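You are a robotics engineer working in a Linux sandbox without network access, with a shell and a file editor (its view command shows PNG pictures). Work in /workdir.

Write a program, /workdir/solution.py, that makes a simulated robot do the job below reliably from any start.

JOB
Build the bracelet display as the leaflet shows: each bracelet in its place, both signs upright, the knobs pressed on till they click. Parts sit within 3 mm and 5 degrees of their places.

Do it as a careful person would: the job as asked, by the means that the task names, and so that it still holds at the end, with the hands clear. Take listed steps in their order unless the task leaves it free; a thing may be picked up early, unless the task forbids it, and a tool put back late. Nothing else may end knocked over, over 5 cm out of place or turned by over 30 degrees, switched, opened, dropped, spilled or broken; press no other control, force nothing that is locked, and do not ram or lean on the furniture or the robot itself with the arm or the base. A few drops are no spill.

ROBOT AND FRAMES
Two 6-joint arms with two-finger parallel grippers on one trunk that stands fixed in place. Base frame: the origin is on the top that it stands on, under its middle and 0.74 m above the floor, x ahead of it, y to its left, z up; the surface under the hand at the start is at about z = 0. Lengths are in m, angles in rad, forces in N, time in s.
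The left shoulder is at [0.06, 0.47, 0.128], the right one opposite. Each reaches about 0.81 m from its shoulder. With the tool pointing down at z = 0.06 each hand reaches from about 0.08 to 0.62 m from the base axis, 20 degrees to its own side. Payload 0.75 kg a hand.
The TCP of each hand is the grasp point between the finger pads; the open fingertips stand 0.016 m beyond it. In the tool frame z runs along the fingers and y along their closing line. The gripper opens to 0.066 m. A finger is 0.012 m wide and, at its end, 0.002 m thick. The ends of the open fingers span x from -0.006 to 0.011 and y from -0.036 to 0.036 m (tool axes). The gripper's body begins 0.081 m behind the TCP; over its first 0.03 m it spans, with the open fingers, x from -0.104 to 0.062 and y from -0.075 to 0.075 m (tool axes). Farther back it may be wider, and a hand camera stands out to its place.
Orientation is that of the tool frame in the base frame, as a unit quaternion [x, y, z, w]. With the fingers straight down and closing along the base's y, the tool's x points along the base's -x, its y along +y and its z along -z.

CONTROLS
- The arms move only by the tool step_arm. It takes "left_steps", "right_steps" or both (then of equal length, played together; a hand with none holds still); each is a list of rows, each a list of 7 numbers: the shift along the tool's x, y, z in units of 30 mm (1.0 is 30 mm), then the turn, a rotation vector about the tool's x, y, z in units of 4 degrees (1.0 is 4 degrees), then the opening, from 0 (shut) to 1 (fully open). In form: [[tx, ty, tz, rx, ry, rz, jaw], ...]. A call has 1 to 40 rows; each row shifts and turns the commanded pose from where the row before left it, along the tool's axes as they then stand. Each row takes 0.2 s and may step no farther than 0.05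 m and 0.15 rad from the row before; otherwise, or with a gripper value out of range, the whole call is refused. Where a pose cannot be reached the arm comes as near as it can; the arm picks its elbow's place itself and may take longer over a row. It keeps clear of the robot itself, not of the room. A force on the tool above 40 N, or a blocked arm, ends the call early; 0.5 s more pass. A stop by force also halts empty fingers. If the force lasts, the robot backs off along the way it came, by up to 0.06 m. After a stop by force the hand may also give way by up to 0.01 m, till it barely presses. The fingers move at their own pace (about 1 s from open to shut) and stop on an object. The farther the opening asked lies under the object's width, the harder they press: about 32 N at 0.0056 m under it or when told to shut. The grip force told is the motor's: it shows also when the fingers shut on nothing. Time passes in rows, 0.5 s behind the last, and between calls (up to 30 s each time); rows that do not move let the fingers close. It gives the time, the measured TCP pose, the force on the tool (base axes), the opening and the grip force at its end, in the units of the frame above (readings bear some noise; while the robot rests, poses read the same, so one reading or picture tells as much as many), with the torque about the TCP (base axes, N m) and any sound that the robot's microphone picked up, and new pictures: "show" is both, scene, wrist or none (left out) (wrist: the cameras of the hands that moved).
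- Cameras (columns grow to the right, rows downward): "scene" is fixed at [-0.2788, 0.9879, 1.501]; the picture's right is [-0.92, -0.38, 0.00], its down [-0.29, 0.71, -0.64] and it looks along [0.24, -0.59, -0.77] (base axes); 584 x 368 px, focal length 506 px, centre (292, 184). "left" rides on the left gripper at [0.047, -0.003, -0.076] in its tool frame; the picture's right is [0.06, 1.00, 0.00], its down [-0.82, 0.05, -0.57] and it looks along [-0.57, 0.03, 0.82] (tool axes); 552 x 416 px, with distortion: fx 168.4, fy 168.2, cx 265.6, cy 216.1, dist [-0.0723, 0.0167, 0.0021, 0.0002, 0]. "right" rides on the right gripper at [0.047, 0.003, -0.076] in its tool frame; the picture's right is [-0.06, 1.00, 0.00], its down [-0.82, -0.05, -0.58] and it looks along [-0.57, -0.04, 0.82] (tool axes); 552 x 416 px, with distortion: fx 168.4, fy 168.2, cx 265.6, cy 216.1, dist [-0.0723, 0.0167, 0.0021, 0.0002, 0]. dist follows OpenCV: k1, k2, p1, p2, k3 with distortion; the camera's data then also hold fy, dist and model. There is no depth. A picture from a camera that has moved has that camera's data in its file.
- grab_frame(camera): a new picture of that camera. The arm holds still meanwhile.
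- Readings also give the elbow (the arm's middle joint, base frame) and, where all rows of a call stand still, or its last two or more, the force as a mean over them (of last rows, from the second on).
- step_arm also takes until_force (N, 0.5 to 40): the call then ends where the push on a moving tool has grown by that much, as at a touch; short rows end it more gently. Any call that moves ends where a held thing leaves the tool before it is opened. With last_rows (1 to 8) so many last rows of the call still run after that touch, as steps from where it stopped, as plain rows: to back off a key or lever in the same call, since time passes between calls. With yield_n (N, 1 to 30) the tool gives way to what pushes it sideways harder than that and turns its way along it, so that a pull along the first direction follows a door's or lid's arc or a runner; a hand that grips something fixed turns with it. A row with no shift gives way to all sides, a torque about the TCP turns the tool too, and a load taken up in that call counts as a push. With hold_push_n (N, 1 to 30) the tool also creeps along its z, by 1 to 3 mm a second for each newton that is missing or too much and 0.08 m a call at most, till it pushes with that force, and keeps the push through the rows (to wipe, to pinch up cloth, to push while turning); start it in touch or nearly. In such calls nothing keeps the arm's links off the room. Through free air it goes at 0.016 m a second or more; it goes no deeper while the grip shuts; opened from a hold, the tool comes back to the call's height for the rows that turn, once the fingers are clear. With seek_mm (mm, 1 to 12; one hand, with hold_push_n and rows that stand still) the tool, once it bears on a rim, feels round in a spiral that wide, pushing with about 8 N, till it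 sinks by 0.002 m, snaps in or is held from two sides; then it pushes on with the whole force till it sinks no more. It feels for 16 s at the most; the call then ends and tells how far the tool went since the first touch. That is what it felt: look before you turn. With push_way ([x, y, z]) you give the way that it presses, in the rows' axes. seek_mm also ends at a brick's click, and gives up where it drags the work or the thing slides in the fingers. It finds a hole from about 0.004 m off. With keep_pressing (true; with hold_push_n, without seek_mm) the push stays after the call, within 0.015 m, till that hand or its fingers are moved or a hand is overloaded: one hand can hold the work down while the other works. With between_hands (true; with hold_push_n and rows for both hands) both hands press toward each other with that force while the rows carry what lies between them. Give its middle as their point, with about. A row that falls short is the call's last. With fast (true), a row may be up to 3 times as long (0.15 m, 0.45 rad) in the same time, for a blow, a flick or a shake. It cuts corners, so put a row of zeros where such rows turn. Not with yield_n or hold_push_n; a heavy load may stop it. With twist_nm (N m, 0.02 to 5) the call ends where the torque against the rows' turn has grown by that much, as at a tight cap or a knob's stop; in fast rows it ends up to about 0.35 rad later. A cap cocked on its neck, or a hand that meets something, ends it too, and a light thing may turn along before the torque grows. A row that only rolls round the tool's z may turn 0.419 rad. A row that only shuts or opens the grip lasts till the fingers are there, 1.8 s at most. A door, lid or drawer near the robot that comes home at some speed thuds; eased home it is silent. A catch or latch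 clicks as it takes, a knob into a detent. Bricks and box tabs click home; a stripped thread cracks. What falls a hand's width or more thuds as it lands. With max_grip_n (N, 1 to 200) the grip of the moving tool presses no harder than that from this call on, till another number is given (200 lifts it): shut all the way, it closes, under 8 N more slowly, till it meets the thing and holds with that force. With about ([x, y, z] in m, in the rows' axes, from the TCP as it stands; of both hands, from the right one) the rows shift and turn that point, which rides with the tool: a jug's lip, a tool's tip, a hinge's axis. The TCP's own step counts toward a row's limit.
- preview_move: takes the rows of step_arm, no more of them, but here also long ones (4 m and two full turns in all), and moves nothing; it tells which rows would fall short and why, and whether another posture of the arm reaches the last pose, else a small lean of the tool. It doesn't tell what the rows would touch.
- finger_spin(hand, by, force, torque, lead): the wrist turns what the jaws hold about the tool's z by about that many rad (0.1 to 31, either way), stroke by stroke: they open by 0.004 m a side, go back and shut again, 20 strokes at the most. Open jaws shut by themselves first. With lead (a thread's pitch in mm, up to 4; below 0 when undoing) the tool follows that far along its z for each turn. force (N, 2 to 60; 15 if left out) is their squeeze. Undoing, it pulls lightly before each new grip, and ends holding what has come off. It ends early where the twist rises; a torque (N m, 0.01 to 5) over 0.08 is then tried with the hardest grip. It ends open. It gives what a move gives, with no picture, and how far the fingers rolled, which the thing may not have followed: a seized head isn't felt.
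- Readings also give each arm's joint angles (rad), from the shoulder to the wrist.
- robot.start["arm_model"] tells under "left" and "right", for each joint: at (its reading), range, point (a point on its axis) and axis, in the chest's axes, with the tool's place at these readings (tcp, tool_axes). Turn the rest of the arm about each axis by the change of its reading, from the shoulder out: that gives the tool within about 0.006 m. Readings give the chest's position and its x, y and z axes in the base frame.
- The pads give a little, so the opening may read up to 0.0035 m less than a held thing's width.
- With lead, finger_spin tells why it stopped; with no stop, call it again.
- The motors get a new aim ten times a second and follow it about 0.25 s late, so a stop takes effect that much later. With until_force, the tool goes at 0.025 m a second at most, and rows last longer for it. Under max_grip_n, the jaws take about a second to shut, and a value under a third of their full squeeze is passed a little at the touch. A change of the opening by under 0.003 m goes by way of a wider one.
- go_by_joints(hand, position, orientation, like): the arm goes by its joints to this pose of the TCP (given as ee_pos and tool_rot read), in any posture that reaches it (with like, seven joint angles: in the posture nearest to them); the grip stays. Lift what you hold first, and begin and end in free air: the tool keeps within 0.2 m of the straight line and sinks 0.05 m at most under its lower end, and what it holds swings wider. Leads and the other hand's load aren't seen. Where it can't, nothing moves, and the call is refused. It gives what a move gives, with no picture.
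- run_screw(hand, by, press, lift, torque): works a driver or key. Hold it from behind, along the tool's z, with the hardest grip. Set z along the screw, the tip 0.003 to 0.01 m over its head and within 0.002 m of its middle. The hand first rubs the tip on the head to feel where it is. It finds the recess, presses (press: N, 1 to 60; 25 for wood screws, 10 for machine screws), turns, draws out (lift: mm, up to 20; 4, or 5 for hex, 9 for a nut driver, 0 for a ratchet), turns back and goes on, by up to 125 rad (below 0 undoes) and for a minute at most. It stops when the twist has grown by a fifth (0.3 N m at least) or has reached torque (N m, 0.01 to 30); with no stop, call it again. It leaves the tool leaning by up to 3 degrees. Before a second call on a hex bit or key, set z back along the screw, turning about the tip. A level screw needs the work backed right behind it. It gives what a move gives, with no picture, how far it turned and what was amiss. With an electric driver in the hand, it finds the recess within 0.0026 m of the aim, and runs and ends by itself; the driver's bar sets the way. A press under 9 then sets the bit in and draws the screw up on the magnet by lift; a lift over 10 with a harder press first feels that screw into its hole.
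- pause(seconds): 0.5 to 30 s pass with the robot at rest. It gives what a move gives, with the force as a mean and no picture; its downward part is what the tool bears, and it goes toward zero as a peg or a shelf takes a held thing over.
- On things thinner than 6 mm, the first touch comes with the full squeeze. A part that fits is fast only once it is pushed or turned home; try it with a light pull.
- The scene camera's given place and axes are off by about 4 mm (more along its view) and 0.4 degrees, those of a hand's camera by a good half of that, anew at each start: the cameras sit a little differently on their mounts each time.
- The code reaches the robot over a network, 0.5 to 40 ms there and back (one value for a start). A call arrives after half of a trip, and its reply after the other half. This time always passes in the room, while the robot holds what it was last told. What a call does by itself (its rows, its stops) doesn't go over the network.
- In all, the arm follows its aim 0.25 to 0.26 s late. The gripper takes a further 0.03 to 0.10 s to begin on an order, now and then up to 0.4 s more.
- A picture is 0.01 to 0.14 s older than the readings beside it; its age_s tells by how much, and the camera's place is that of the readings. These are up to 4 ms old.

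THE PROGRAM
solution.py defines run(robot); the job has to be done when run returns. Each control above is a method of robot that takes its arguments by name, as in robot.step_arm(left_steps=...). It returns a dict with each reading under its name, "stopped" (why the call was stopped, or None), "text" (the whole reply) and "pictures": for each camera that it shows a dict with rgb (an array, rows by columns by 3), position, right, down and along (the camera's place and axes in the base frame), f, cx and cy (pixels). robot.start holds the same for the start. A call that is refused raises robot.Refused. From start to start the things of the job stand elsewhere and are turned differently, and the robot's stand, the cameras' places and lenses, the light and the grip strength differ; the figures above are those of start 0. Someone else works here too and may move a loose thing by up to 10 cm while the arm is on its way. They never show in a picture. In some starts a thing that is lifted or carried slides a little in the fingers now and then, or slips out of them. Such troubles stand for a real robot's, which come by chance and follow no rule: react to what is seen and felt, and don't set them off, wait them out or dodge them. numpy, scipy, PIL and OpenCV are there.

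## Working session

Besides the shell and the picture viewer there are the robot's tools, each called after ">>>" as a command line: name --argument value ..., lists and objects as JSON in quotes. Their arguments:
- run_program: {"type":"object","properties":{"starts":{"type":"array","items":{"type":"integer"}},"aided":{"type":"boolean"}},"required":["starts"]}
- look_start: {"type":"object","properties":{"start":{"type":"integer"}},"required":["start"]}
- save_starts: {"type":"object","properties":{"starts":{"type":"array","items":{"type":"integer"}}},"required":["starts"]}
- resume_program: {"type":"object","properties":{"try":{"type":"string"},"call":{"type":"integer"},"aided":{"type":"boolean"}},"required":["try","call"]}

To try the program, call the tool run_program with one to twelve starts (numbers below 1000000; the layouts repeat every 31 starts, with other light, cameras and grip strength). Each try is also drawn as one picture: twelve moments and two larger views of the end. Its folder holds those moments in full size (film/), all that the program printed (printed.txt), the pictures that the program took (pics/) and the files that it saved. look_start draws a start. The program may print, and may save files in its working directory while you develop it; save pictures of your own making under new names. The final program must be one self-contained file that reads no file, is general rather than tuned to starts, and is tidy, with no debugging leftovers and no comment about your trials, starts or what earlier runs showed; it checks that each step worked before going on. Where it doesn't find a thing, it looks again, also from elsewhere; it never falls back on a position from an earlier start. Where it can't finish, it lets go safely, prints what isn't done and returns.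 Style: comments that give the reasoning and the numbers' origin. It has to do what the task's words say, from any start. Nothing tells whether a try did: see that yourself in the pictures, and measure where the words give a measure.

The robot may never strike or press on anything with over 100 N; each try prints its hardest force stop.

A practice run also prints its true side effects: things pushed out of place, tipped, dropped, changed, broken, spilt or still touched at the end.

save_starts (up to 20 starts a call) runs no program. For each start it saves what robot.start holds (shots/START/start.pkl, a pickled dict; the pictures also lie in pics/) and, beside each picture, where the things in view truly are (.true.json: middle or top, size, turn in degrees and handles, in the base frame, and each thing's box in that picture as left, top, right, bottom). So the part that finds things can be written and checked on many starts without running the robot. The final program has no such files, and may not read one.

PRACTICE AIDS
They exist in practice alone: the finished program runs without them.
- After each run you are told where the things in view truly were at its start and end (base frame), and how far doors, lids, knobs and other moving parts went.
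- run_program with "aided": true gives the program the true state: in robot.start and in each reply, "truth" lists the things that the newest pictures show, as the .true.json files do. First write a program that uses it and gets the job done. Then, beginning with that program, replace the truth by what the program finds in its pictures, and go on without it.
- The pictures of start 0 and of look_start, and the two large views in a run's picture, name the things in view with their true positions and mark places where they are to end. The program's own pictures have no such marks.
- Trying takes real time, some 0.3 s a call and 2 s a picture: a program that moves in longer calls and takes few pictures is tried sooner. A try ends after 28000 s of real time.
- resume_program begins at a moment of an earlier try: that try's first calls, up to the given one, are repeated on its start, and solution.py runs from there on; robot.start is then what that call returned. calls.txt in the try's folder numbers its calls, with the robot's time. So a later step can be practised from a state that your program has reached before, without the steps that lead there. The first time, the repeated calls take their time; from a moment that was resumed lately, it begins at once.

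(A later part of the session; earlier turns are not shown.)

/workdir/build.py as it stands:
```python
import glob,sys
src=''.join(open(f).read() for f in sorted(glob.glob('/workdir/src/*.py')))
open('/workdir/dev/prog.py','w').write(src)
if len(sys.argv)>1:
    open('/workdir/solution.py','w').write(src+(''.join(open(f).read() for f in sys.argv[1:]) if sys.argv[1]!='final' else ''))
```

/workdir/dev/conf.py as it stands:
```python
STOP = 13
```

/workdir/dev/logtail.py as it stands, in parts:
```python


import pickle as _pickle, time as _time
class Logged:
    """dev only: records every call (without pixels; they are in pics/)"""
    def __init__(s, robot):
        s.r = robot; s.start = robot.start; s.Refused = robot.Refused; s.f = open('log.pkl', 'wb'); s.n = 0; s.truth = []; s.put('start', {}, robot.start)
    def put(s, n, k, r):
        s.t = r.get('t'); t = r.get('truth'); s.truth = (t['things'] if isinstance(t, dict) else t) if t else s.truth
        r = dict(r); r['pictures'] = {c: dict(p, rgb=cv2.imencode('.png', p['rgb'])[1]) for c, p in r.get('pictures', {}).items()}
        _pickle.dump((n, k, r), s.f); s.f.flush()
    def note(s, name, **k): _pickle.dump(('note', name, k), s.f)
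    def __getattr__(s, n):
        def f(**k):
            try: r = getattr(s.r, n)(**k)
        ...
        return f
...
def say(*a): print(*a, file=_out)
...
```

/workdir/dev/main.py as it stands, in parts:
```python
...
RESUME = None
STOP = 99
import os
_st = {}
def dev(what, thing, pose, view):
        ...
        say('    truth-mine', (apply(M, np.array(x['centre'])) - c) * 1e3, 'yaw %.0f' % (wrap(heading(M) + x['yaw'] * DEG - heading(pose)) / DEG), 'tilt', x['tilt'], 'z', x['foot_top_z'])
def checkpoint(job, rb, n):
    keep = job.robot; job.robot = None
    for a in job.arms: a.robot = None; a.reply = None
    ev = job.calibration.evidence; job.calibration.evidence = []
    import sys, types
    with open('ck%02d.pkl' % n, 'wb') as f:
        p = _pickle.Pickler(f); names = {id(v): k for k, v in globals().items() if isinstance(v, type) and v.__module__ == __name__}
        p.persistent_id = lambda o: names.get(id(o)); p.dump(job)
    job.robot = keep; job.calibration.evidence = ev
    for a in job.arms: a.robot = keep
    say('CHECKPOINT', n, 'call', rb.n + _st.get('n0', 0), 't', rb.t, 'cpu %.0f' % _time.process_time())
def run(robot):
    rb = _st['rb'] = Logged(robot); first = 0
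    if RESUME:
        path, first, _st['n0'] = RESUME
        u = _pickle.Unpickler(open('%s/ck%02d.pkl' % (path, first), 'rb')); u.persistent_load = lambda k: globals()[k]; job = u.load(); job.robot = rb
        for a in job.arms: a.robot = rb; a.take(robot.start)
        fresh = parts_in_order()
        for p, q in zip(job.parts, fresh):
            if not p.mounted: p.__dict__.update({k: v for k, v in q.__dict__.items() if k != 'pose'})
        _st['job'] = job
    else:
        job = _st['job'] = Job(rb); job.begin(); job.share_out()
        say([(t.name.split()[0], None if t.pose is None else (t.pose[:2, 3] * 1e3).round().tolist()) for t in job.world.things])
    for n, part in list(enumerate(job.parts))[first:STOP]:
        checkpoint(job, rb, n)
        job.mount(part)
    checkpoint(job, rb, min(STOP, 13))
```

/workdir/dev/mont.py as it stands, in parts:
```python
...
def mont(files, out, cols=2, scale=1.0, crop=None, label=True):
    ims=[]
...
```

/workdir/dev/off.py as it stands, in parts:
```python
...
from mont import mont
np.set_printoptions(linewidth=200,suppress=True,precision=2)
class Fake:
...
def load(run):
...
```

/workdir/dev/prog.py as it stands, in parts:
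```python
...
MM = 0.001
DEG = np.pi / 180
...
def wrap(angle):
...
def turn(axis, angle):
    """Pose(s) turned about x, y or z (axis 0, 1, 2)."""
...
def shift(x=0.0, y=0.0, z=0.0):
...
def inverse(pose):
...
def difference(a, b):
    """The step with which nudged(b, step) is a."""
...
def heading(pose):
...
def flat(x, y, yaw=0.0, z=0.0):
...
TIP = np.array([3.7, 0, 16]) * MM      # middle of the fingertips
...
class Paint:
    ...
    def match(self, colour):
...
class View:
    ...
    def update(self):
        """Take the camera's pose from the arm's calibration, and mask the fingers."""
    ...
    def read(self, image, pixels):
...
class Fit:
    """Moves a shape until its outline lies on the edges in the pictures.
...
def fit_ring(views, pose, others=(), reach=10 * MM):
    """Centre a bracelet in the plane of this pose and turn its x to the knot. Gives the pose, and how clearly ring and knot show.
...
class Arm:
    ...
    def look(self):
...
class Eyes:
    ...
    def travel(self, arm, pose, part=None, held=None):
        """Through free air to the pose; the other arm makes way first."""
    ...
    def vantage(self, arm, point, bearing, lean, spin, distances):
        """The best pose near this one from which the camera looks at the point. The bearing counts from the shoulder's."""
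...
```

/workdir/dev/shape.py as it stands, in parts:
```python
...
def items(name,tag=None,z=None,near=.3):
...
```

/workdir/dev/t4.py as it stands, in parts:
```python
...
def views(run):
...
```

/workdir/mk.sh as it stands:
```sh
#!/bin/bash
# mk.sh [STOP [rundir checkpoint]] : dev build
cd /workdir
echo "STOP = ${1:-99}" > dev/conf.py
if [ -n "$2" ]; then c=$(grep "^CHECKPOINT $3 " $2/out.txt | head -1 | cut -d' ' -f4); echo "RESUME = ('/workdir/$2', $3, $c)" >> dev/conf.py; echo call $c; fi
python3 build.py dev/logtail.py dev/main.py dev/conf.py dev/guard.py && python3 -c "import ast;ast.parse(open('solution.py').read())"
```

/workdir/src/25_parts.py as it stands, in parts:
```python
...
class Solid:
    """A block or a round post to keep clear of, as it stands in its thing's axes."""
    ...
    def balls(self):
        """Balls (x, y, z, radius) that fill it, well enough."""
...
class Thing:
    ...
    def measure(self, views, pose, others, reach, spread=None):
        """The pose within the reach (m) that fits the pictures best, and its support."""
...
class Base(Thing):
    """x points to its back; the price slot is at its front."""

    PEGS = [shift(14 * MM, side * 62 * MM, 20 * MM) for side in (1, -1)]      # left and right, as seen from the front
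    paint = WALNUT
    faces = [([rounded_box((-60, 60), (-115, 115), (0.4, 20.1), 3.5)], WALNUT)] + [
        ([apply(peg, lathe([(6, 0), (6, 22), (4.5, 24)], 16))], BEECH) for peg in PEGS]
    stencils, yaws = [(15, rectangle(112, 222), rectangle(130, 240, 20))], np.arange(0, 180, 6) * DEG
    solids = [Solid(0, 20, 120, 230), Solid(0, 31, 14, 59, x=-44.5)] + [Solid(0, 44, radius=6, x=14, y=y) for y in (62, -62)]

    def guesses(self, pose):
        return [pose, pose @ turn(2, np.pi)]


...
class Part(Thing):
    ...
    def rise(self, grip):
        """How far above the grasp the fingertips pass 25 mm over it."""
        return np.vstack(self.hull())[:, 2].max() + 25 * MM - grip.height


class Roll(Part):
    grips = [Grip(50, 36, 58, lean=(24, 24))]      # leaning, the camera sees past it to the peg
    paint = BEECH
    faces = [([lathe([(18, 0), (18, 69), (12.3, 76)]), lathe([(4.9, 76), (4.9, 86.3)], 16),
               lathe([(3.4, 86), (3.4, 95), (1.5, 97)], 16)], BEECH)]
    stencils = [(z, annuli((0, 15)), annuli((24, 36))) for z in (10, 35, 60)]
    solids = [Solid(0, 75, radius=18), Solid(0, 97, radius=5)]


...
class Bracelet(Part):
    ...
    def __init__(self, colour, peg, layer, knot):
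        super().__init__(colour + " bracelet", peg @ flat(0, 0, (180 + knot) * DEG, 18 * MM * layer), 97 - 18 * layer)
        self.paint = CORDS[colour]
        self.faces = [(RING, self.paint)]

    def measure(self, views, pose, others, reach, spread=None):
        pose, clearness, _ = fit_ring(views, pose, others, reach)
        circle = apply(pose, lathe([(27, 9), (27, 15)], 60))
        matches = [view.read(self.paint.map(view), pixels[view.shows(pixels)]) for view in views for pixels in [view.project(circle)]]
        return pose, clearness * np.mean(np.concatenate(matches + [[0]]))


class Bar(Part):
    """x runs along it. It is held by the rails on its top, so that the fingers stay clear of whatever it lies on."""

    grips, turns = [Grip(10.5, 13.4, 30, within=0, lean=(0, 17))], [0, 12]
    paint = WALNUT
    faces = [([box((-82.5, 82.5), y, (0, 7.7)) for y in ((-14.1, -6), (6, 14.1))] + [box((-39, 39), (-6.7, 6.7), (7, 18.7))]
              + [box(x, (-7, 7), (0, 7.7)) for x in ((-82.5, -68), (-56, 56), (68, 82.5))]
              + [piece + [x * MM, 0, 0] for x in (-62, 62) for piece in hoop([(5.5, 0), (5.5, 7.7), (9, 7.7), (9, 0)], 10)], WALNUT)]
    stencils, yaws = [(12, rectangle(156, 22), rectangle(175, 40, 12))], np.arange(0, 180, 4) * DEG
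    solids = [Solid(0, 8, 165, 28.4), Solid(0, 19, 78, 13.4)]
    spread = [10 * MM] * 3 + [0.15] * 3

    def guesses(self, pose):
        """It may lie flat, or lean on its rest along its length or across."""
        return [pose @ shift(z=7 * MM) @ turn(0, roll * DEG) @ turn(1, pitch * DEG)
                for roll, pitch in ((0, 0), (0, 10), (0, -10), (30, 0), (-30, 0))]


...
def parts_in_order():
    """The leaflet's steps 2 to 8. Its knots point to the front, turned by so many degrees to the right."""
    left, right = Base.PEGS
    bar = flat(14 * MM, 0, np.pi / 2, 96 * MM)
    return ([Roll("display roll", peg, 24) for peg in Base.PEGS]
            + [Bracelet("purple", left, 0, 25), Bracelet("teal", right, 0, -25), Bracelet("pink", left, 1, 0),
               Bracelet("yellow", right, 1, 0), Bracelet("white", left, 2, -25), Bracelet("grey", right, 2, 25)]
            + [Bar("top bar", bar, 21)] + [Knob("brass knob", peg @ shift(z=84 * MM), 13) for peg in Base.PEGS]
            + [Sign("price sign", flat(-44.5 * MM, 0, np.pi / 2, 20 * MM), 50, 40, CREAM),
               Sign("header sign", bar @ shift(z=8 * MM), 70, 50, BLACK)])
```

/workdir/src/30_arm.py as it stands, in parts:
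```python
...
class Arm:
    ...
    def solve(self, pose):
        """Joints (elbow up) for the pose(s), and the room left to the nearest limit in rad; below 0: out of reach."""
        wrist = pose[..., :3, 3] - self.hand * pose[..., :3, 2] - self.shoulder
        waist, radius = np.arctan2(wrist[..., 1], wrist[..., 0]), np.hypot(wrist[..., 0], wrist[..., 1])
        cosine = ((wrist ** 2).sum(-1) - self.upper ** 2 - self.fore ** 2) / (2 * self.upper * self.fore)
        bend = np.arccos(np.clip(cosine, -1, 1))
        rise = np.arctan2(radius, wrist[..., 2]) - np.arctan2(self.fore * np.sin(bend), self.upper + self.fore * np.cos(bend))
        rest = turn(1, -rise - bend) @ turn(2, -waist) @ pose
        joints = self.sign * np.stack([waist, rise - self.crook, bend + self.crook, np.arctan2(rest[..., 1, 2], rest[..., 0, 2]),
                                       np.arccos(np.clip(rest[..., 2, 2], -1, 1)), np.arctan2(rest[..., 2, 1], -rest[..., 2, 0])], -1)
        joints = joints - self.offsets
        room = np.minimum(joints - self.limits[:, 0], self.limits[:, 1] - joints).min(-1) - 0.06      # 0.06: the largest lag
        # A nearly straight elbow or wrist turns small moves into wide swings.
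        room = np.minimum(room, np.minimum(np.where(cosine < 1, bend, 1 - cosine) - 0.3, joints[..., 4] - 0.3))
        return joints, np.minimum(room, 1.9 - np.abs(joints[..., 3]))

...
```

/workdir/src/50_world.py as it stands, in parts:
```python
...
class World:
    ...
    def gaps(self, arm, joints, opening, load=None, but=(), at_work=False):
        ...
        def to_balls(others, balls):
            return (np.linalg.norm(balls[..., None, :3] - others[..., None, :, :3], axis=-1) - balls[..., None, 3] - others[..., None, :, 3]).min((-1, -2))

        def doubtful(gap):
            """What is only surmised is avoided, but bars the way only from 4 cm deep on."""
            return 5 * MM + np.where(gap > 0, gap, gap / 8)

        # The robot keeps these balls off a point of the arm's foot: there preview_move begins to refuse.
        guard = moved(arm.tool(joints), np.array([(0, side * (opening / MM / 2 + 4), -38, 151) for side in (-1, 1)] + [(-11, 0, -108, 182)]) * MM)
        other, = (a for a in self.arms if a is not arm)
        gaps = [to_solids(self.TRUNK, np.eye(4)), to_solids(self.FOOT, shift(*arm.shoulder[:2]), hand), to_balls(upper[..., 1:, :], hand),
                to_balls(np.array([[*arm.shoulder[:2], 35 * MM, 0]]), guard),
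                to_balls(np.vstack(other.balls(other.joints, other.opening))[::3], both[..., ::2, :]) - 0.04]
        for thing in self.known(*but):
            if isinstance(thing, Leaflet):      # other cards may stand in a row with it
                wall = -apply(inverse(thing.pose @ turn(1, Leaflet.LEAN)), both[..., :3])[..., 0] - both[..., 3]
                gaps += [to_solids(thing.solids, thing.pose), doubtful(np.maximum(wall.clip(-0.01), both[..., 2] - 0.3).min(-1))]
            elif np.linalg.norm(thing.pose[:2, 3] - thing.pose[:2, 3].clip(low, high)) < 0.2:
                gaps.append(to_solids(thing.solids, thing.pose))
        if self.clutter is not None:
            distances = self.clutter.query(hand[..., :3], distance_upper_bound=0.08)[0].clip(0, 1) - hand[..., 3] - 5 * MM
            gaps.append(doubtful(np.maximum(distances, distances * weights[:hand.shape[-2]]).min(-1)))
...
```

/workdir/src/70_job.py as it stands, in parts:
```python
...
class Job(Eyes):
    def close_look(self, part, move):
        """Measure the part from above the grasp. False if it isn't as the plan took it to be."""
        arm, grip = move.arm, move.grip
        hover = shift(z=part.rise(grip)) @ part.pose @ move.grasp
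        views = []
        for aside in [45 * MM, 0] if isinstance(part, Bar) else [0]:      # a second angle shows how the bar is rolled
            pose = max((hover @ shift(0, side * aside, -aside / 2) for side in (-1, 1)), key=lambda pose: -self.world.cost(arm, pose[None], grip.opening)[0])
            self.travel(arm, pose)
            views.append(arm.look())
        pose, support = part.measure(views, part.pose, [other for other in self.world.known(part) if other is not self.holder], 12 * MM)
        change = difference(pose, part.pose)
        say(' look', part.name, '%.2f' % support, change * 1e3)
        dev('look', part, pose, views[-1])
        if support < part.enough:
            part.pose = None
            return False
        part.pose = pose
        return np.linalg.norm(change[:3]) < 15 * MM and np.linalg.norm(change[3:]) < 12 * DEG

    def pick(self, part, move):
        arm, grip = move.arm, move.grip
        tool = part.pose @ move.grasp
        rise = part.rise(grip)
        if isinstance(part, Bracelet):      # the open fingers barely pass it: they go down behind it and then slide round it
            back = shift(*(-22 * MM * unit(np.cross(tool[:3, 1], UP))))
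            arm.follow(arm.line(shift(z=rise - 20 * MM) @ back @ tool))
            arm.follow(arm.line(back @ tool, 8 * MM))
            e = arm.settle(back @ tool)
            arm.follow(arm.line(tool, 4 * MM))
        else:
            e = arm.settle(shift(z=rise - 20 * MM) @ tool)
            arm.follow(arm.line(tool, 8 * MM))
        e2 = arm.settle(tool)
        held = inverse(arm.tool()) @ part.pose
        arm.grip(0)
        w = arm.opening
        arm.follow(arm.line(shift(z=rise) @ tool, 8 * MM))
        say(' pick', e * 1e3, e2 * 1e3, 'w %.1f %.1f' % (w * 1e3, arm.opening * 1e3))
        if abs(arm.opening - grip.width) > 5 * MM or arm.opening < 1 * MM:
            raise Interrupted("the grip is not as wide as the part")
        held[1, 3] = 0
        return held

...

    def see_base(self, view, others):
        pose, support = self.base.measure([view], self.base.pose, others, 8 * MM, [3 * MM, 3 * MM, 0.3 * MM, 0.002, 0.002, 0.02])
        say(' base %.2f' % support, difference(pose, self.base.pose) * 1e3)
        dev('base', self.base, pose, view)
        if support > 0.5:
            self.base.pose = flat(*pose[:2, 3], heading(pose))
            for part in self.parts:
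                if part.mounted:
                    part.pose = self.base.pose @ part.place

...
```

```bash
cd /workdir; sed -i 's/precision=2/precision=1/' dev/logtail.py; cat runs/015*/out.txt | sed 's/  */ /g' | cut -c1-400 | head -90
```

```text
cal right 0.76 119
cal right 0.91 147
cal right 0.92 149
cal right 0.96 143
cal right 0.96 175
cal right 0.90 150
cal left 0.98 104
cal left 0.99 157
cal left 0.99 136
cal left 0.99 166
cal left 0.99 161
cal left 0.96 137
[('base', [330.0, -93.0]), ('leaflet', [486.0, -223.0]), ('sign', [211.0, -414.0]), ('display', [224.0, 213.0]), ('display', [395.0, -264.0]), ('purple', [332.0, -437.0]), ('teal', [77.0, 117.0]), ('pink', [56.0, -223.0]), ('yellow', [426.0, 229.0]), ('white', [187.0, 92.0]), ('grey', [211.0, -289.0]), ('top', [154.0, -140.0]), ('brass', [101.0, 21.0]), ('brass', [144.0, 1.0]), ('price', [183.0, -
CHECKPOINT 0 call 38 t None cpu 23
display roll left yaw 0 lean 24 cost 0.0 True
 look display roll 0.93 [-0.18 0.29 0.47 2.84 4.05 68.26]
 truth-mine [-1.19 -1.16 0.27] yaw -117 tilt 0 z [0.0, 0.097]
 pick [-0.51 0.55 0.53] [ 0.4 -0.42 0.07] w 34.3 34.3
 held 0.89 [ 0.27 0.09 -0.19 2.34 22.28 2.84]
 truth-mine [-0.2 -0.1 1.09] yaw -117 tilt 0 z [0.067, 0.164]
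 base 0.98 [ 0. 0.27 -0.08 -0.1 0.38 -1.56]
 above [-0.56 -0.16 1.15]
 entered [-1. 0.33 -0.05]
 down [-0.62 0.21 1.96] 
 after 1.00 [-0.15 -0.03 1.65 0.55 3.16 39.22]
 truth-mine [-0.45 -0.07 0.85] yaw -119 tilt 0 z [0.022, 0.119]
CHECKPOINT 1 call 57 t None cpu 24
display roll right yaw 60 lean 24 cost 2.8 False
 look display roll 0.86 [ -0.37 -0.21 -0.14 -1.86 0.45 -135.78]
 truth-mine [ 1.19 -1.31 0.95] yaw -106 tilt 0 z [0.0, 0.097]
 pick [-0.11 0.47 0.04] [-0.48 -0.63 -1.01] w 34.1 34.1
 held 0.89 [ 1.86 -0.05 -0.2 1.08 43.58 4.95]
 truth-mine [-2.5 -0.55 0.77] yaw -107 tilt 0 z [0.02, 0.118]
 above [ 0.01 0.46 -0.05]
 down [-0.22 0.92 -0. ] 
 after 0.88 [ -0.42 0.92 -0.24 -2.99 1.43 -89.59]
 truth-mine [-1.07 0.67 0.74] yaw -102 tilt 0 z [0.0, 0.097]
display roll right yaw 60 lean 24 cost 0.0 True
 look display roll 0.87 [ 0.24 0.59 -0.11 -2.46 1.03 10.3 ]
 truth-mine [-1.36 -0.04 0.85] yaw -103 tilt 0 z [0.0, 0.097]
 pick [ 0.62 -0.48 -0.21] [-0.25 0.1 1.45] w 34.4 34.4
 held 0.91 [ 1.01 0.27 -0.42 -3.39 19.43 0.78]
 truth-mine [ 0.57 -1.33 0.72] yaw -102 tilt 0 z [0.063, 0.16]
 base 0.86 [-0.82 -0.06 0.05 -0.7 -0.42 0.12]
 above [-0.42 -0.07 -0.92]
 entered [-0.68 -0.62 -0.45]
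 down [ 0.07 -0.18 2.25] 
 after 0.91 [ 0.52 0.52 1.41 -2.12 0.82 32.9 ]
 truth-mine [ 0.04 -0.43 1.09] yaw -104 tilt 0 z [0.022, 0.119]
CHECKPOINT 2 call 102 t None cpu 28
purple bracelet right yaw 315 lean 24 cost 1.8 True
 look purple bracelet 0.93 [ 1.37 0.34 0. 0. 0. -35.91]
 truth-mine [ 1.41 -2.03 -0. ] yaw 2 tilt 0 z [0.0, 0.018]
 pick [ 0.05 -0.76 -0.47] [ 0.01 -0.25 0.08] w 61.1 61.1
 held 0.71 [ 1.42 -0.43 -0.62 453.01 1.93 1030.56]
 truth-mine [-3.7 -4.74 -3.53] yaw 65 tilt 3 z [0.128, 0.15]
 base 0.98 [ 0.58 2.07 0.35 -0.32 0.75 -2.61]
 above [-15.89 -23.82 -7.49]
Traceback (most recent call last):
 File "solution.py", line 1427, in run
 try: _run(robot)
 ~~~~^^^^^^^
 File "solution.py", line 1420, in run
 job.mount(part)
 ~~~~~~~~~^^^^^^
 File "solution.py", line 1332, in mount
 self.put(part, move, self.pick(part, move))
 ~~~~~~~~^^^^^^^^^^^^^^^^^^^^^^^^^^^^^^^^^^^
 File "solution.py", line 1291, in put
 arm.follow(arm.line(shift(z=depth - 7 * MM) @ tool, 3 * MM))
 ~~~~~~~~^^^^^^^^^^^^^^^^^^^^^^^^^^^^^^^^^^^^^^^^
 File "solution.py", line 815, in line
 raise Interrupted("a pose is out of reach")
<run_path>.Interrupted: a pose is out of reach
```

```bash
cd /workdir; R=runs/015_start3; python3 - <<'E'
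import sys,glob; sys.path.insert(0,'.')
from mont import mont
f=sorted(glob.glob('runs/015_start3/o*.jpg')); print(f)
mont([f[1],f[2],f[3],f[-3],f[-2],f[-1]],'tmp/a.png',3,.62,(150,0,950,600))
E
python3 - <<'E'
import sys; sys.path.insert(0,'dev')
from off import *
L=load('runs/015_start3'); print([e for e in L if e[0]=='step_arm'][30][2]['text'][:900]); print(L[1][2].keys())
E
```

```text
['runs/015_start3/o001_look_display.jpg', 'runs/015_start3/o002_held_display.jpg', 'runs/015_start3/o003_base_base.jpg', 'runs/015_start3/o004_after_display.jpg', 'runs/015_start3/o005_look_display.jpg', 'runs/015_start3/o006_held_display.jpg', 'runs/015_start3/o007_after_display.jpg', 'runs/015_start3/o008_look_display.jpg', 'runs/015_start3/o009_held_display.jpg', 'runs/015_start3/o010_base_base.jpg', 'runs/015_start3/o011_after_display.jpg', 'runs/015_start3/o012_look_purple.jpg', 'runs/015_start3/o013_held_purple.jpg', 'runs/015_start3/o014_base_base.jpg']
t: 102.5
left_ee_pos: [0.3367, -0.0263, 0.1216]
left_tool_rot: [-0.047, 0.968, 0.027, 0.244]
left_contact_force: [0.8, -4.0, 3.8]
left_ft_torque: [0.23, 0.15, 0.1]
left_grip_width: 0.0343
left_gripper_force: 32.4
left_joint angles: [1.227, 0.726, 0.0, 0.897, -0.49, 1.438, 1.37]
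left_elbow: [0.1428, 0.2422, 0.3136]
right_ee_pos: [0.2555, -0.4454, 0.2678]
right_tool_rot: [-0.005, 1.0, 0.018, 0.007]
right_contact_force: [1.2, 0.3, 0.2]
right_ft_torque: [0.01, -0.02, -0.02]
right_grip_width: 0.066
right_gripper_force: 0.1
right_joint angles: [0.093, -0.536, 0.0, 1.936, 0.033, 1.726, 0.086]
right_elbow: [-0.0401, -0.481, 0.415]
left joints allow a turn about the tool's z of: [4.363, -1.571]
chest position: [0.0, -0.0002, 0.128]
chest axes: [[1.0, 0.0, 0.0], [0.0, 1.0, 0.0], [0.0, 0.0, 1.0]]
dict_keys(['stopped', 'text', 't', 'left_ee_pos', 'left_tool_rot', 'left_contact_force', 'left_ft_torque', 'left_grip_width', 'left_gripper_force', 'left_joint angles', 'left_elbow', 'right_ee_pos', 'right_tool_rot', 'right_contact_force', 'right_ft_torque', 'right_grip_width', 'right_gripper_force', 'right_joint angles', 'right_elbow', 'chest position', 'chest axes', 'truth', 'pictures'])
```

View /workdir/tmp/a.png

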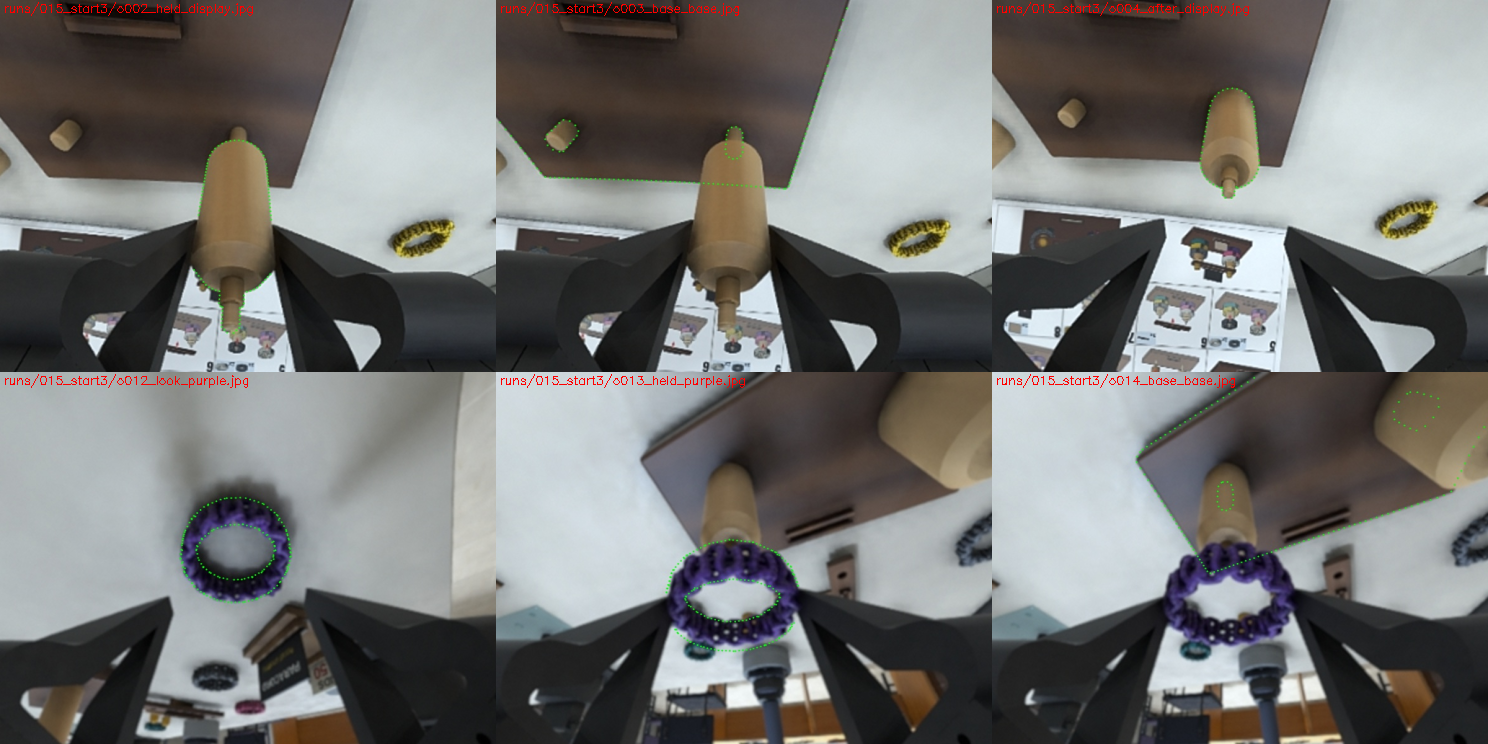

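```bash
cd /workdir
python3 - <<'E'
s=open('src/50_world.py').read()
s=s.replace('''                to_balls(np.array([[*arm.shoulder[:2], 35 * MM, 0]]), guard),
                to_balls(np.vstack(other.balls(other.joints, other.opening))[::3], both[..., ::2, :]) - 0.04]
''','''                to_balls(np.array([[*arm.shoulder[:2], 35 * MM, 0]]), guard)]
        if not at_work:      # before an arm sets to work, the other one makes way
            other, = (a for a in self.arms if a is not arm)
            gaps.append(to_balls(np.vstack(other.balls(other.joints, other.opening))[::3], both[..., ::2, :]) - 0.04)
''').replace('''        other, = (a for a in self.arms if a is not arm)
        gaps = [''','''        gaps = [''')
open('src/50_world.py','w').write(s)
s=open('src/25_parts.py').read()
s=s.replace('''class Roll(Part):''','''    def measure_held(self, view, held):
        """Its pose in the tool's axes, and the support."""
        fit = Fit(self.faces, view.tool @ held, [view], self.play, 12, view.tool @ shift(*TIP))
        return inverse(view.tool) @ fit.pose, fit.support


class Roll(Part):''').replace("grip.height\n\n\n    def measure_held","grip.height\n\n    def measure_held")
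s=s.replace('''        pose, clearness, _ = fit_ring(views, pose, others, reach)
''','''        pose, clearness, self.knot_shown = fit_ring(views, pose, others, reach)
''')
s=s.replace('''

class Bar(Part):''','''
    def measure_held(self, view, held):
        """Seen aslant, the ring hides its knot; but it can't turn between the fingers anyway."""
        pose, support = self.measure([view], view.tool @ held, (), 6 * MM)
        return inverse(view.tool) @ pose @ turn(2, -heading(inverse(view.tool @ held) @ pose)), support


class Bar(Part):''')
s=s.replace('Roll("display roll", peg, 24)','Roll("display roll", peg @ shift(z=2 * MM), 22)').replace("np.pi / 2, 96 * MM)","np.pi / 2, 98 * MM)").replace("peg @ shift(z=84 * MM)","peg @ shift(z=86 * MM)").replace("97 - 18 * layer","99 - 18 * layer")
open('src/25_parts.py','w').write(s)
s=open('src/70_job.py').read()
a=s.index("        if isinstance(part, Bracelet):\n            pose, support = part.measure([view], view.tool @ held"); b=s.index("    def see_base")
s=s[:a]+'''        found, support = part.measure_held(view, held)
        say(' held %.2f' % support, difference(found, held) * 1e3)
        dev('held', part, view.tool @ found, view)
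        return found if support > 0.4 else held

'''+s[b:]
s=s.replace('''        views = []
        for aside''','''        views = []
        if isinstance(part, Bracelet):      # its knot shows best from straight above
            poses = [self.vantage(arm, part.pose[:3, 3], 0, -8 * DEG, spin, [0.22, 0.25])
                     for spin in [wrap(heading(hover @ turn(1, np.pi)) - np.arctan2(*(part.pose[:3, 3] - arm.shoulder)[1::-1])) * -1, 0]]
            for pose in poses:
                if pose is not None:
                    self.travel(arm, pose)
                    views.append(arm.look())
                    break
        for aside''')
s=s.replace("say(' look', part.name, '%.2f' % support, change * 1e3)","say(' look', part.name, '%.2f' % support, change * 1e3, getattr(part, 'knot_shown', ''))")
open('src/70_job.py','w').write(s)
s=open('dev/main.py').read()
s=s.replace("            if not p.mounted: p.__dict__.update({k: v for k, v in q.__dict__.items() if k != 'pose'})","            if not p.mounted: p.__dict__.update({k: v for k, v in q.__dict__.items() if k != 'pose'})\n            else: p.place[2, 3] = q.place[2, 3]")
open('dev/main.py','w').write(s)
E
./mk.sh 13 runs/015_start3 2; grep -n "^10[0-3]" runs/015_start3/calls.txt | cut -c1-150
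```

```text
call 102
100:100 165.6 s step_arm
101:101 167.7 s step_arm
102:102 167.7 s grab_frame
103:103 169.1 s step_arm
```

```bash
cd /workdir; sed -i 's/part.pose\[:3, 3\], 0, -8 \* DEG, spin/part.pose[:3, 3], 0, 0, spin/' src/70_job.py; ./mk.sh 13 runs/015_start3 2; cat > show.sh <<'E'
#!/bin/bash
# show.sh rundir [from [count]]
cat $1/out.txt | grep -v '^cal \|^ *[~^]*$' | sed 's/  */ /g; s/\[ /[/g; s/\. / /g; s/ truth-mine/ T/' | awk '/^ /{printf "%s;",$0;next}{printf "\n%s:",$0}' | cut -c1-${W:-900} | tail -n +${2:-1} | head -${3:-60}; echo
E
chmod +x show.sh
```

```text
call 102
```

>>> resume_program --try "015_start3" --call 102 --aided true

```text
start 3: the program ran to its end; ended at 356 s after 150 calls; force stops 0; side effects: none; picture: runs/016_start3/film.png
truly, at the start (base frame, m): display base middle [0.329, -0.088, 0.022], turned -84.0 degrees; display roll middle [0.222, 0.217, 0.049], turned -112.0 degrees; display roll middle [0.396, -0.26, 0.049], turned -112.0 degrees; purple bracelet middle [0.332, -0.434, 0.009], turned -174.0 degrees; teal bracelet middle [0.078, 0.119, 0.009], turned -17.0 degrees; pink bracelet middle [0.052, -0.219, 0.009], turned -169.0 degrees; yellow bracelet middle [0.422, 0.236, 0.009], turned 167.0 degrees; white bracelet middle [0.184, 0.094, 0.009], turned -127.0 degrees; grey bracelet middle [0.21, -0.285, 0.009], turned 164.0 degrees; top bar middle [0.153, -0.136, 0.022], turned -169.0 degrees; header sign middle [0.24, -0.398, 0.035], turned -66.0 degrees; price sign middle [0.185, -0.423, 0.03], turned -66.0 degrees; brass knob middle [0.1, 0.024, 0.011], turned -13.0 degrees; brass knob middle [0.143, 0.004, 0.011], turned 83.0 degrees; leaflet middle [0.581, -0.116, 0.133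], turned -89.0 degrees; bar rest middle [0.164, -0.091, 0.006], turned -92.0 degrees
truly, at the end (base frame, m): display base middle [0.329, -0.088, 0.022], turned -84.0 degrees; display roll middle [0.336, -0.025, 0.071], turned -111.0 degrees; display roll middle [0.35, -0.149, 0.071], turned -97.0 degrees; purple bracelet middle [0.33, -0.028, 0.031], turned -148.0 degrees; teal bracelet middle [0.352, -0.15, 0.031], turned 154.0 degrees; pink bracelet middle [0.012, -0.166, 0.009], turned -172.0 degrees; yellow bracelet middle [0.347, -0.15, 0.049], turned -173.0 degrees; white bracelet middle [0.184, 0.094, 0.009], turned -127.0 degrees; grey bracelet middle [0.21, -0.285, 0.009], turned 164.0 degrees; top bar middle [0.153, -0.136, 0.022], turned -169.0 degrees; header sign middle [0.24, -0.398, 0.035], turned -66.0 degrees; price sign middle [0.185, -0.423, 0.03], turned -66.0 degrees; brass knob middle [0.1, 0.024, 0.011], turned -13.0 degrees; brass knob middle [0.143, 0.004, 0.011], turned 83.0 degrees; bar rest middle [0.164, -0.091, 0.006], turned -92.0 degrees; cord hook middle [0.34, 0.475, 0.029], turned -90.0 degrees
EXC Interrupted('a pose is out of reach')
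```

```bash
cd /workdir; ./show.sh $(ls -d runs/016*)
```

```text
CHECKPOINT 2 call 102 t 167.0 cpu 1:
purple bracelet right yaw 315 lean 24 cost 1.8 True: look purple bracelet 0.94 [0.8 0.1 0 0 0 -4.2] 57.172210693359375; T [2 -1.7 -0 ] yaw 1 tilt 0 z [0.0, 0.018]; pick [-0.4 0.2 -0.5] [-0.4 0.2 0.4] w 60.6 60.6; held 0.68 [2.7 -0.7 -1.2 0 0 0 ]; T [-4.6 -1.1 -4.1] yaw 1 tilt 4 z [0.136, 0.16]; base 0.98 [0 2.3 0.4 -0.3 0.9 -5.2]; above [-0.4 -0.2 1 ]; entered [-0.6 1.2 1.7]; near [1.7 0.5 7.6]; down [0.1 0.6 5.4] ; after 0.39 [-4.8 -3.3 0 0 0 1.2]; T [1.3 2 2 ] yaw 1 tilt 0 z [0.022, 0.04];
CHECKPOINT 3 call 137 t None cpu 3:
teal bracelet right yaw 150 lean 24 cost 1.9 True: look teal bracelet 0.90 [1.8 -1.6 0 0 0 -1.4] 55.513648986816406; T [-2.8 4.4 -0 ] yaw 0 tilt 0 z [0.0, 0.018]; pick [0.3 0.4 -1.1] [0.2 -1.3 -2.3] w 62.4 62.4; held 0.81 [-3.3 -0.3 1.5 -0 0 -0 ]; T [1.4 1.5 0.7] yaw -4 tilt 3 z [0.133, 0.155]; base 1.00 [1.3 -2.9 0.4 -0.3 -0.3 4.7]; above [-1.8 0.9 0.8]; entered [-0.8 -0.8 -1.6]; near [0.2 -0.3 2.1]; down [0.5 0 1.9] ; after 0.38 [4.3 -3 0 0 0 -118.8]; T [0.5 -0.4 2 ] yaw -1 tilt 0 z [0.022, 0.04];
CHECKPOINT 4 call 173 t None cpu 5:
pink bracelet right yaw 225 lean 0 cost 0.4 True: look pink bracelet 0.29 [0.4 0.1 0 0 0 36.2] 41.37898254394531; T [-27 36 -0.] yaw -3 tilt 0 z [0.0, 0.018];
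lost pink bracelet:
CHECKPOINT 5 call 178 t None cpu 6:
yellow bracelet left yaw 30 lean 0 cost 2.9 False: look yellow bracelet 0.90 [1.5 1.3 0 0 0 6.4] 79.82994842529297; T [0.3 -0.6 -0 ] yaw 0 tilt 0 z [0.0, 0.018]; pick [0.1 0.8 0.8] [-0.6 -0.6 -0.8] w 62.9 62.9; held 0.95 [-0.1 -0.3 0 -0 0 0 ]; T [1 -1.3 0.7] yaw 1 tilt 0 z [0.019, 0.037]; above [-0.5 -2.3 1.7]; near [-0.4 -2.3 4.9]; down [0.4 1.4 -0.7] ; after 0.87 [0.6 1.5 0 0 0 -2.8]; T [1.2 -1.3 -0 ] yaw 1 tilt 0 z [0.0, 0.018];
yellow bracelet right yaw 210 lean 0 cost 0.4 True: look yellow bracelet 0.95 [1.8 -2.9 0 0 0 -0 ] 84.3942642211914; T [-0.6 1.6 -0 ] yaw 1 tilt 0 z [0.0, 0.018]; pick [0.1 0.9 1.3] [-0.4 0.4 0.8] w 62.9 62.9; held 0.88 [-0.5 0.1 0 0 -0 -0 ]; T [1.9 -1.3 0.4] yaw 1 tilt 1 z [0.135, 0.153]; base 0.87 [-0.6 0.8 0.4 1.2 0.6 2.1]; above [0.7 0.5 -0.4]; entered [-1 -2.1 -1.2]; near [-0.4 -2.3 1.5]; down [-0.8 -1.3 1.2] ; after 0.42 [0.1 -1.2 0 0 0 28.4]; T [0.9 -0.1 2 ] yaw -1 tilt 0 z [0.04, 0.058];
CHECKPOINT 6 call 247 t None cpu 10:
white bracelet right yaw 0 lean 0 cost 0.1 True: look white bracelet 0.89 [2.1 1.1 0 0 0 58.8] 51.184532165527344; T [-2.2 -0.5 -0 ] yaw 2 tilt 0 z [0.0, 0.018];
Traceback (most recent call last):: File "solution.py", line 1444, in run; try: _run(robot); File "solution.py", line 1436, in run; job.mount(part); File "solution.py", line 1347, in mount; self.put(part, move, self.pick(part, move)); File "solution.py", line 1254, in pick; arm.follow(arm.line(shift(z=rise - 20 * MM) @ back @ tool)); File "solution.py", line 825, in line; raise Interrupted("a pose is out of reach");
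<run_path>.Interrupted: a pose is out of reach:
```

```bash
cd /workdir
python3 - <<'E'
s=open('src/30_arm.py').read()
s=s.replace("np.where(cosine < 1, bend, 1 - cosine) - 0.3,","(np.where(cosine < 1, bend, 1 - cosine) - 0.4) / 3,")
open('src/30_arm.py','w').write(s)
s=open('dev/main.py').read()
s=s.replace("        checkpoint(job, rb, n)\n","        if n in SKIP: continue\n        checkpoint(job, rb, n)\n").replace("STOP = 99\n","STOP = 99\nSKIP = ()\n")
open('dev/main.py','w').write(s)
s=open('src/25_parts.py').read()
s=s.replace("peg @ flat(0, 0, (180 + knot) * DEG, 18 * MM * layer), 99 - 18 * layer","peg @ flat(0, 0, (180 + knot) * DEG, 18 * MM * layer), 97 - 18 * layer")
s=s.replace('peg @ shift(z=2 * MM), 22)','peg, 22)').replace("peg @ shift(z=86 * MM)","peg @ shift(z=84 * MM)").replace("side * 62 * MM, 20 * MM)","side * 62 * MM, 22 * MM)").replace("[(6, 0), (6, 22), (4.5, 24)]","[(6, -1), (6, 20.8), (4.5, 22.8)]").replace("(0.4, 20.1), 3.5","(1.2, 20.9), 3.5")
s=s.replace("Solid(0, 20, 120, 230)","Solid(0, 22, 120, 230)").replace("np.pi / 2, 20 * MM), 50","np.pi / 2, 22 * MM), 50")
open('src/25_parts.py','w').write(s)
E
sed -i 's/^python3 build.py dev\/logtail/[ -n "$SKIP" ] \&\& echo "SKIP = $SKIP" >> dev\/conf.py\npython3 build.py dev\/logtail/' mk.sh; SKIP='range(2,8)' ./mk.sh 13 runs/015_start3 2
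python3 - <<'E'
import sys; sys.path.insert(0,'dev')
from off import *
for e in load('runs/016_start3'):
    if e[0] in('grab_frame','step_arm'):
        r=e[2]; t=r.get('truth') or []; t=t['things'] if isinstance(t,dict) else t
        if 235<r.get('t',0)<270: print(e[0],r['t'],r['right_ee_pos'],[x['centre'] for x in t if x['name']=='pink bracelet'])
        elif e[0]=='grab_frame' and 't' not in r and any(x['name']=='pink bracelet' for x in t): print('pic',[x['centre'] for x in t if x['name']=='pink bracelet'])
E
```

```text
call 102
pic [[0.052, -0.219, 0.009]]
pic [[0.052, -0.219, 0.009]]
pic [[0.052, -0.219, 0.009]]
pic [[0.052, -0.219, 0.009]]
pic [[0.052, -0.219, 0.009]]
pic [[0.052, -0.219, 0.009]]
step_arm 237.9 [0.344, -0.1458, 0.1516] [[0.052, -0.219, 0.009]]
pic [[0.052, -0.219, 0.009]]
step_arm 239.1 [0.3421, -0.1453, 0.1426] [[0.052, -0.219, 0.009]]
step_arm 239.8 [0.3438, -0.1455, 0.1424] [[0.052, -0.219, 0.009]]
step_arm 240.6 [0.3433, -0.1462, 0.1345] [[0.052, -0.219, 0.009]]
step_arm 241.3 [0.3426, -0.1473, 0.139] [[0.052, -0.219, 0.009]]
step_arm 242.1 [0.3432, -0.1464, 0.14] [[0.052, -0.219, 0.009]]
step_arm 242.8 [0.3434, -0.1455, 0.1373] [[0.052, -0.219, 0.009]]
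step_arm 243.5 [0.3424, -0.1447, 0.1394] [[0.052, -0.219, 0.009]]
step_arm 244.3 [0.3412, -0.1445, 0.1412] [[0.052, -0.219, 0.009]]
step_arm 245.8 [0.3424, -0.1461, 0.1278] [[0.052, -0.219, 0.009]]
step_arm 248.6 [0.3437, -0.1461, 0.0393] [[0.052, -0.219, 0.009]]
step_arm 249.3 [0.3438, -0.1458, 0.039] [[0.052, -0.219, 0.009]]
step_arm 251.1 [0.3436, -0.1459, 0.0393] [[0.052, -0.219, 0.009]]
step_arm 252.4 [0.3325, -0.1337, 0.0406] [[0.052, -0.219, 0.009]]
step_arm 255.4 [0.3343, -0.134, 0.1478] [[0.052, -0.219, 0.009]]
pic [[0.052, -0.219, 0.009]]
step_arm 256.6 [0.3341, -0.134, 0.1491] [[0.052, -0.219, 0.009]]
step_arm 260.1 [0.0742, -0.186, 0.1458] [[0.052, -0.219, 0.009]]
pic [[0.052, -0.219, 0.009]]
step_arm 261.6 [0.0529, -0.2146, 0.0608] [[0.026, -0.184, 0.009]]
pic [[0.025, -0.183, 0.009]]
step_arm 266.5 [0.2569, -0.447, 0.2657] [[0.012, -0.166, 0.009]]
step_arm 267.4 [0.257, -0.447, 0.266] [[0.012, -0.166, 0.009]]
pic [[0.012, -0.166, 0.009]]
pic [[0.012, -0.166, 0.009]]
pic [[0.012, -0.166, 0.009]]
pic [[0.012, -0.166, 0.009]]
pic [[0.012, -0.166, 0.009]]
pic [[0.012, -0.166, 0.009]]
pic [[0.012, -0.166, 0.009]]
pic [[0.012, -0.166, 0.009]]
pic [[0.012, -0.166, 0.009]]
pic [[0.012, -0.166, 0.009]]
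```

>>> resume_program --try "015_start3" --call 102 --aided true

```text
start 3: the program ran to its end; ended at 295 s after 103 calls; force stops 0; side effects: none; picture: runs/017_start3/film.png
truly, at the start (base frame, m): display base middle [0.329, -0.088, 0.022], turned -84.0 degrees; display roll middle [0.222, 0.217, 0.049], turned -112.0 degrees; display roll middle [0.396, -0.26, 0.049], turned -112.0 degrees; purple bracelet middle [0.332, -0.434, 0.009], turned -174.0 degrees; teal bracelet middle [0.078, 0.119, 0.009], turned -17.0 degrees; pink bracelet middle [0.052, -0.219, 0.009], turned -169.0 degrees; yellow bracelet middle [0.422, 0.236, 0.009], turned 167.0 degrees; white bracelet middle [0.184, 0.094, 0.009], turned -127.0 degrees; grey bracelet middle [0.21, -0.285, 0.009], turned 164.0 degrees; top bar middle [0.153, -0.136, 0.022], turned -169.0 degrees; header sign middle [0.24, -0.398, 0.035], turned -66.0 degrees; price sign middle [0.185, -0.423, 0.03], turned -66.0 degrees; brass knob middle [0.1, 0.024, 0.011], turned -13.0 degrees; brass knob middle [0.143, 0.004, 0.011], turned 83.0 degrees; leaflet middle [0.581, -0.116, 0.133], turned -89.0 degrees; bar rest middle [0.164, -0.091, 0.006], turned -92.0 degrees
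truly, at the end (base frame, m): display base middle [0.329, -0.088, 0.022], turned -84.0 degrees; display roll middle [0.336, -0.025, 0.071], turned -112.0 degrees; display roll middle [0.35, -0.148, 0.071], turned -96.0 degrees; purple bracelet middle [0.332, -0.434, 0.009], turned -174.0 degrees; teal bracelet middle [0.078, 0.119, 0.009], turned -17.0 degrees; pink bracelet middle [0.052, -0.219, 0.009], turned -169.0 degrees; yellow bracelet middle [0.422, 0.236, 0.009], turned 167.0 degrees; white bracelet middle [0.184, 0.094, 0.009], turned -127.0 degrees; grey bracelet middle [0.21, -0.285, 0.009], turned 164.0 degrees; top bar middle [0.343, -0.086, 0.11], turned -84.0 degrees; header sign middle [0.344, -0.089, 0.138], turned 96.0 degrees; price sign middle [0.285, -0.093, 0.042], turned 96.0 degrees; brass knob middle [0.336, -0.025, 0.121], turned -68.0 degrees; brass knob middle [0.103, 0.057, 0.011], turned 86.0 degrees; cord hook middle [0.34, 0.475, 0.029], turned -90.0 degrees; leaflet middle [0.581, -0.116, 0.133], turned -89.0 degrees
```

```bash
cd /workdir; W=1300 ./show.sh $(ls -d runs/017*)
```

```text
CHECKPOINT 8 call 102 t 167.0 cpu 1:
top bar right yaw 180 lean 0 cost 0.1 True: look top bar 0.82 [-0.1 -0.4 0.8 142.5 14.7 -4.6] ; T [-0.8 0.3 1 ] yaw -180 tilt 0 z [0.012, 0.031]; pick [0.2 0.6 1.1] [-0.5 0.3 1.2] w 11.8 11.8; held 0.52 [0.7 0 -0.4 -1.3 -6.9 -2.1]; T [-0.7 -1.3 -0.2] yaw 180 tilt 0 z [0.14, 0.161]; base 1.00 [0.7 -0.2 -0.1 0.1 -0.2 1.7]; above [0.5 0.2 -0.8]; entered [1 -0.6 -0 ]; down [2.9 2.1 12.3] ; after 0.44 [-0 0.5 4.2 36.3 -1.2 -0.8]; T [0.1 -0.6 -1.7] yaw -180 tilt 0 z [0.1, 0.119];
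CHECKPOINT 9 call 128 t None cpu 2:
brass knob right yaw 315 lean -12 cost 0.2 True: look brass knob 0.77 [0.4 -1 -0.5 -0.5 -0.5 -48.1] ; T [-1.1 -1 1.2] yaw -11 tilt 0 z [0.0, 0.021]; pick [-0.2 0.8 0.7] [-0.2 0.3 0.5] w 20.9 20.9; held 0.90 [-2.9 -0.3 5.9 -0.7 -94.1 -1 ]; T [-0.7 0.1 5.8] yaw -13 tilt 1 z [0.137, 0.159]; base 1.00 [0.2 0.5 0.1 -0.2 0.1 -0.5]; above [0.2 0.1 -0.5]; entered [1.3 -0 1.3]; down [0.9 -0 -0.3] ; press 4 [0.8 0.8 -1.8] ; press 7 [0.8 1.7 -1.9] ; press 10 [1 2.2 -1.9] ; press 13 [1.4 2.7 -1.8] ; press 16 [1.7 3.3 -1.9] ; after 0.67 [-0.4 0.6 -0.1 -0.6 0.2 -68.8]; T [-0 -0.7 4.6] yaw -10 tilt 0 z [0.11, 0.131];
CHECKPOINT 10 call 151 t None cpu 3:
brass knob right yaw 285 lean 0 cost 0.0 True: look brass knob 0.01 [-0.4 -0.3 0 0 -0 -0 ] ; T [-30.4 38.8 0.9] yaw 82 tilt 0 z [0.0, 0.021];
lost brass knob:
CHECKPOINT 11 call 154 t None cpu 4:
price sign right yaw 90 lean -12 cost 3.0 True: look price sign 0.72 [-1.5 0.6 -0.2 24.4 -1.6 2.6] ; T [3.2 -1.8 0.1] yaw -0 tilt 0 z [0.01, 0.05]; pick [0.7 0.5 0.9] [-0.4 0.4 0 ] w 48.8 48.8; held 0.74 [-0.9 -0.1 3 0.4 1.8 -0.7]; T [-0.5 0.1 1.2] yaw 0 tilt 0 z [0.05, 0.09]; base 0.99 [0.6 -0.5 0.2 0.1 0.7 1 ]; above [-0.2 0.7 -0.6]; entered [0.4 -1.5 1.7]; down [-0.2 0.1 0.5] ; after 0.72 [-0.2 -0.4 -0.4 -21.5 2.2 6.6]; T [0.4 -0.4 0.4] yaw -0 tilt 0 z [0.022, 0.062];
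CHECKPOINT 12 call 180 t None cpu 5:
header sign right yaw 180 lean -12 cost 0.1 True: look header sign 0.91 [-2 -6 -0.1 -125.4 3 4.4] ; T [2.6 0.4 0.6] yaw -0 tilt 0 z [0.01, 0.06]; pick [0.5 0.7 0.3] [0.8 0.6 0.1] w 1.5 1.5; held 0.71 [2.3 0.5 -0.1 -10.2 32.4 -2.1]; T [1 -3.3 -0.3] yaw -0 tilt 6 z [0.132, 0.189]; base 1.00 [-0.9 0.3 0 0.1 0 -2.8]; above [0 -0.2 0 ]; entered [0.7 0.7 5.1]; down [1.6 1.7 8.6] ; after 0.58 [0.1 2.1 0.1 21.6 -4 12.5]; T [1.1 -4.1 6.9] yaw -1 tilt 5 z [0.11, 0.166];
CHECKPOINT 13 call 205 t None cpu 6:
```

```bash
cd /workdir; python3 - <<'E'
import sys,glob; sys.path.insert(0,'dev')
from off import *
f=sorted(glob.glob('runs/017_start3/o*.jpg')); g=lambda s:[x for x in f if s in x]
mont([g('look_top')[0],g('held_top')[0],g('after_top')[0],g('held_brass')[0],g('held_price')[0],g('look_header')[0],g('held_header')[0],g('after_header')[0]],'tmp/a.png',4,.66,(230,40,830,720))
import re
for e in load('runs/017_start3'):
    if e[0]=='step_arm':
        x=[l for l in e[2]['text'].split('\n') if not re.match(r'(t:|left|right|chest)',l)]
        if x: print(e[2]['t'],x,[k for k in e[2] if not re.match(r'(t$|left|right|chest|text|truth|pict|stopped)',k)])
E
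```

```text
220.1 ['heard: snap'] ['heard']
```

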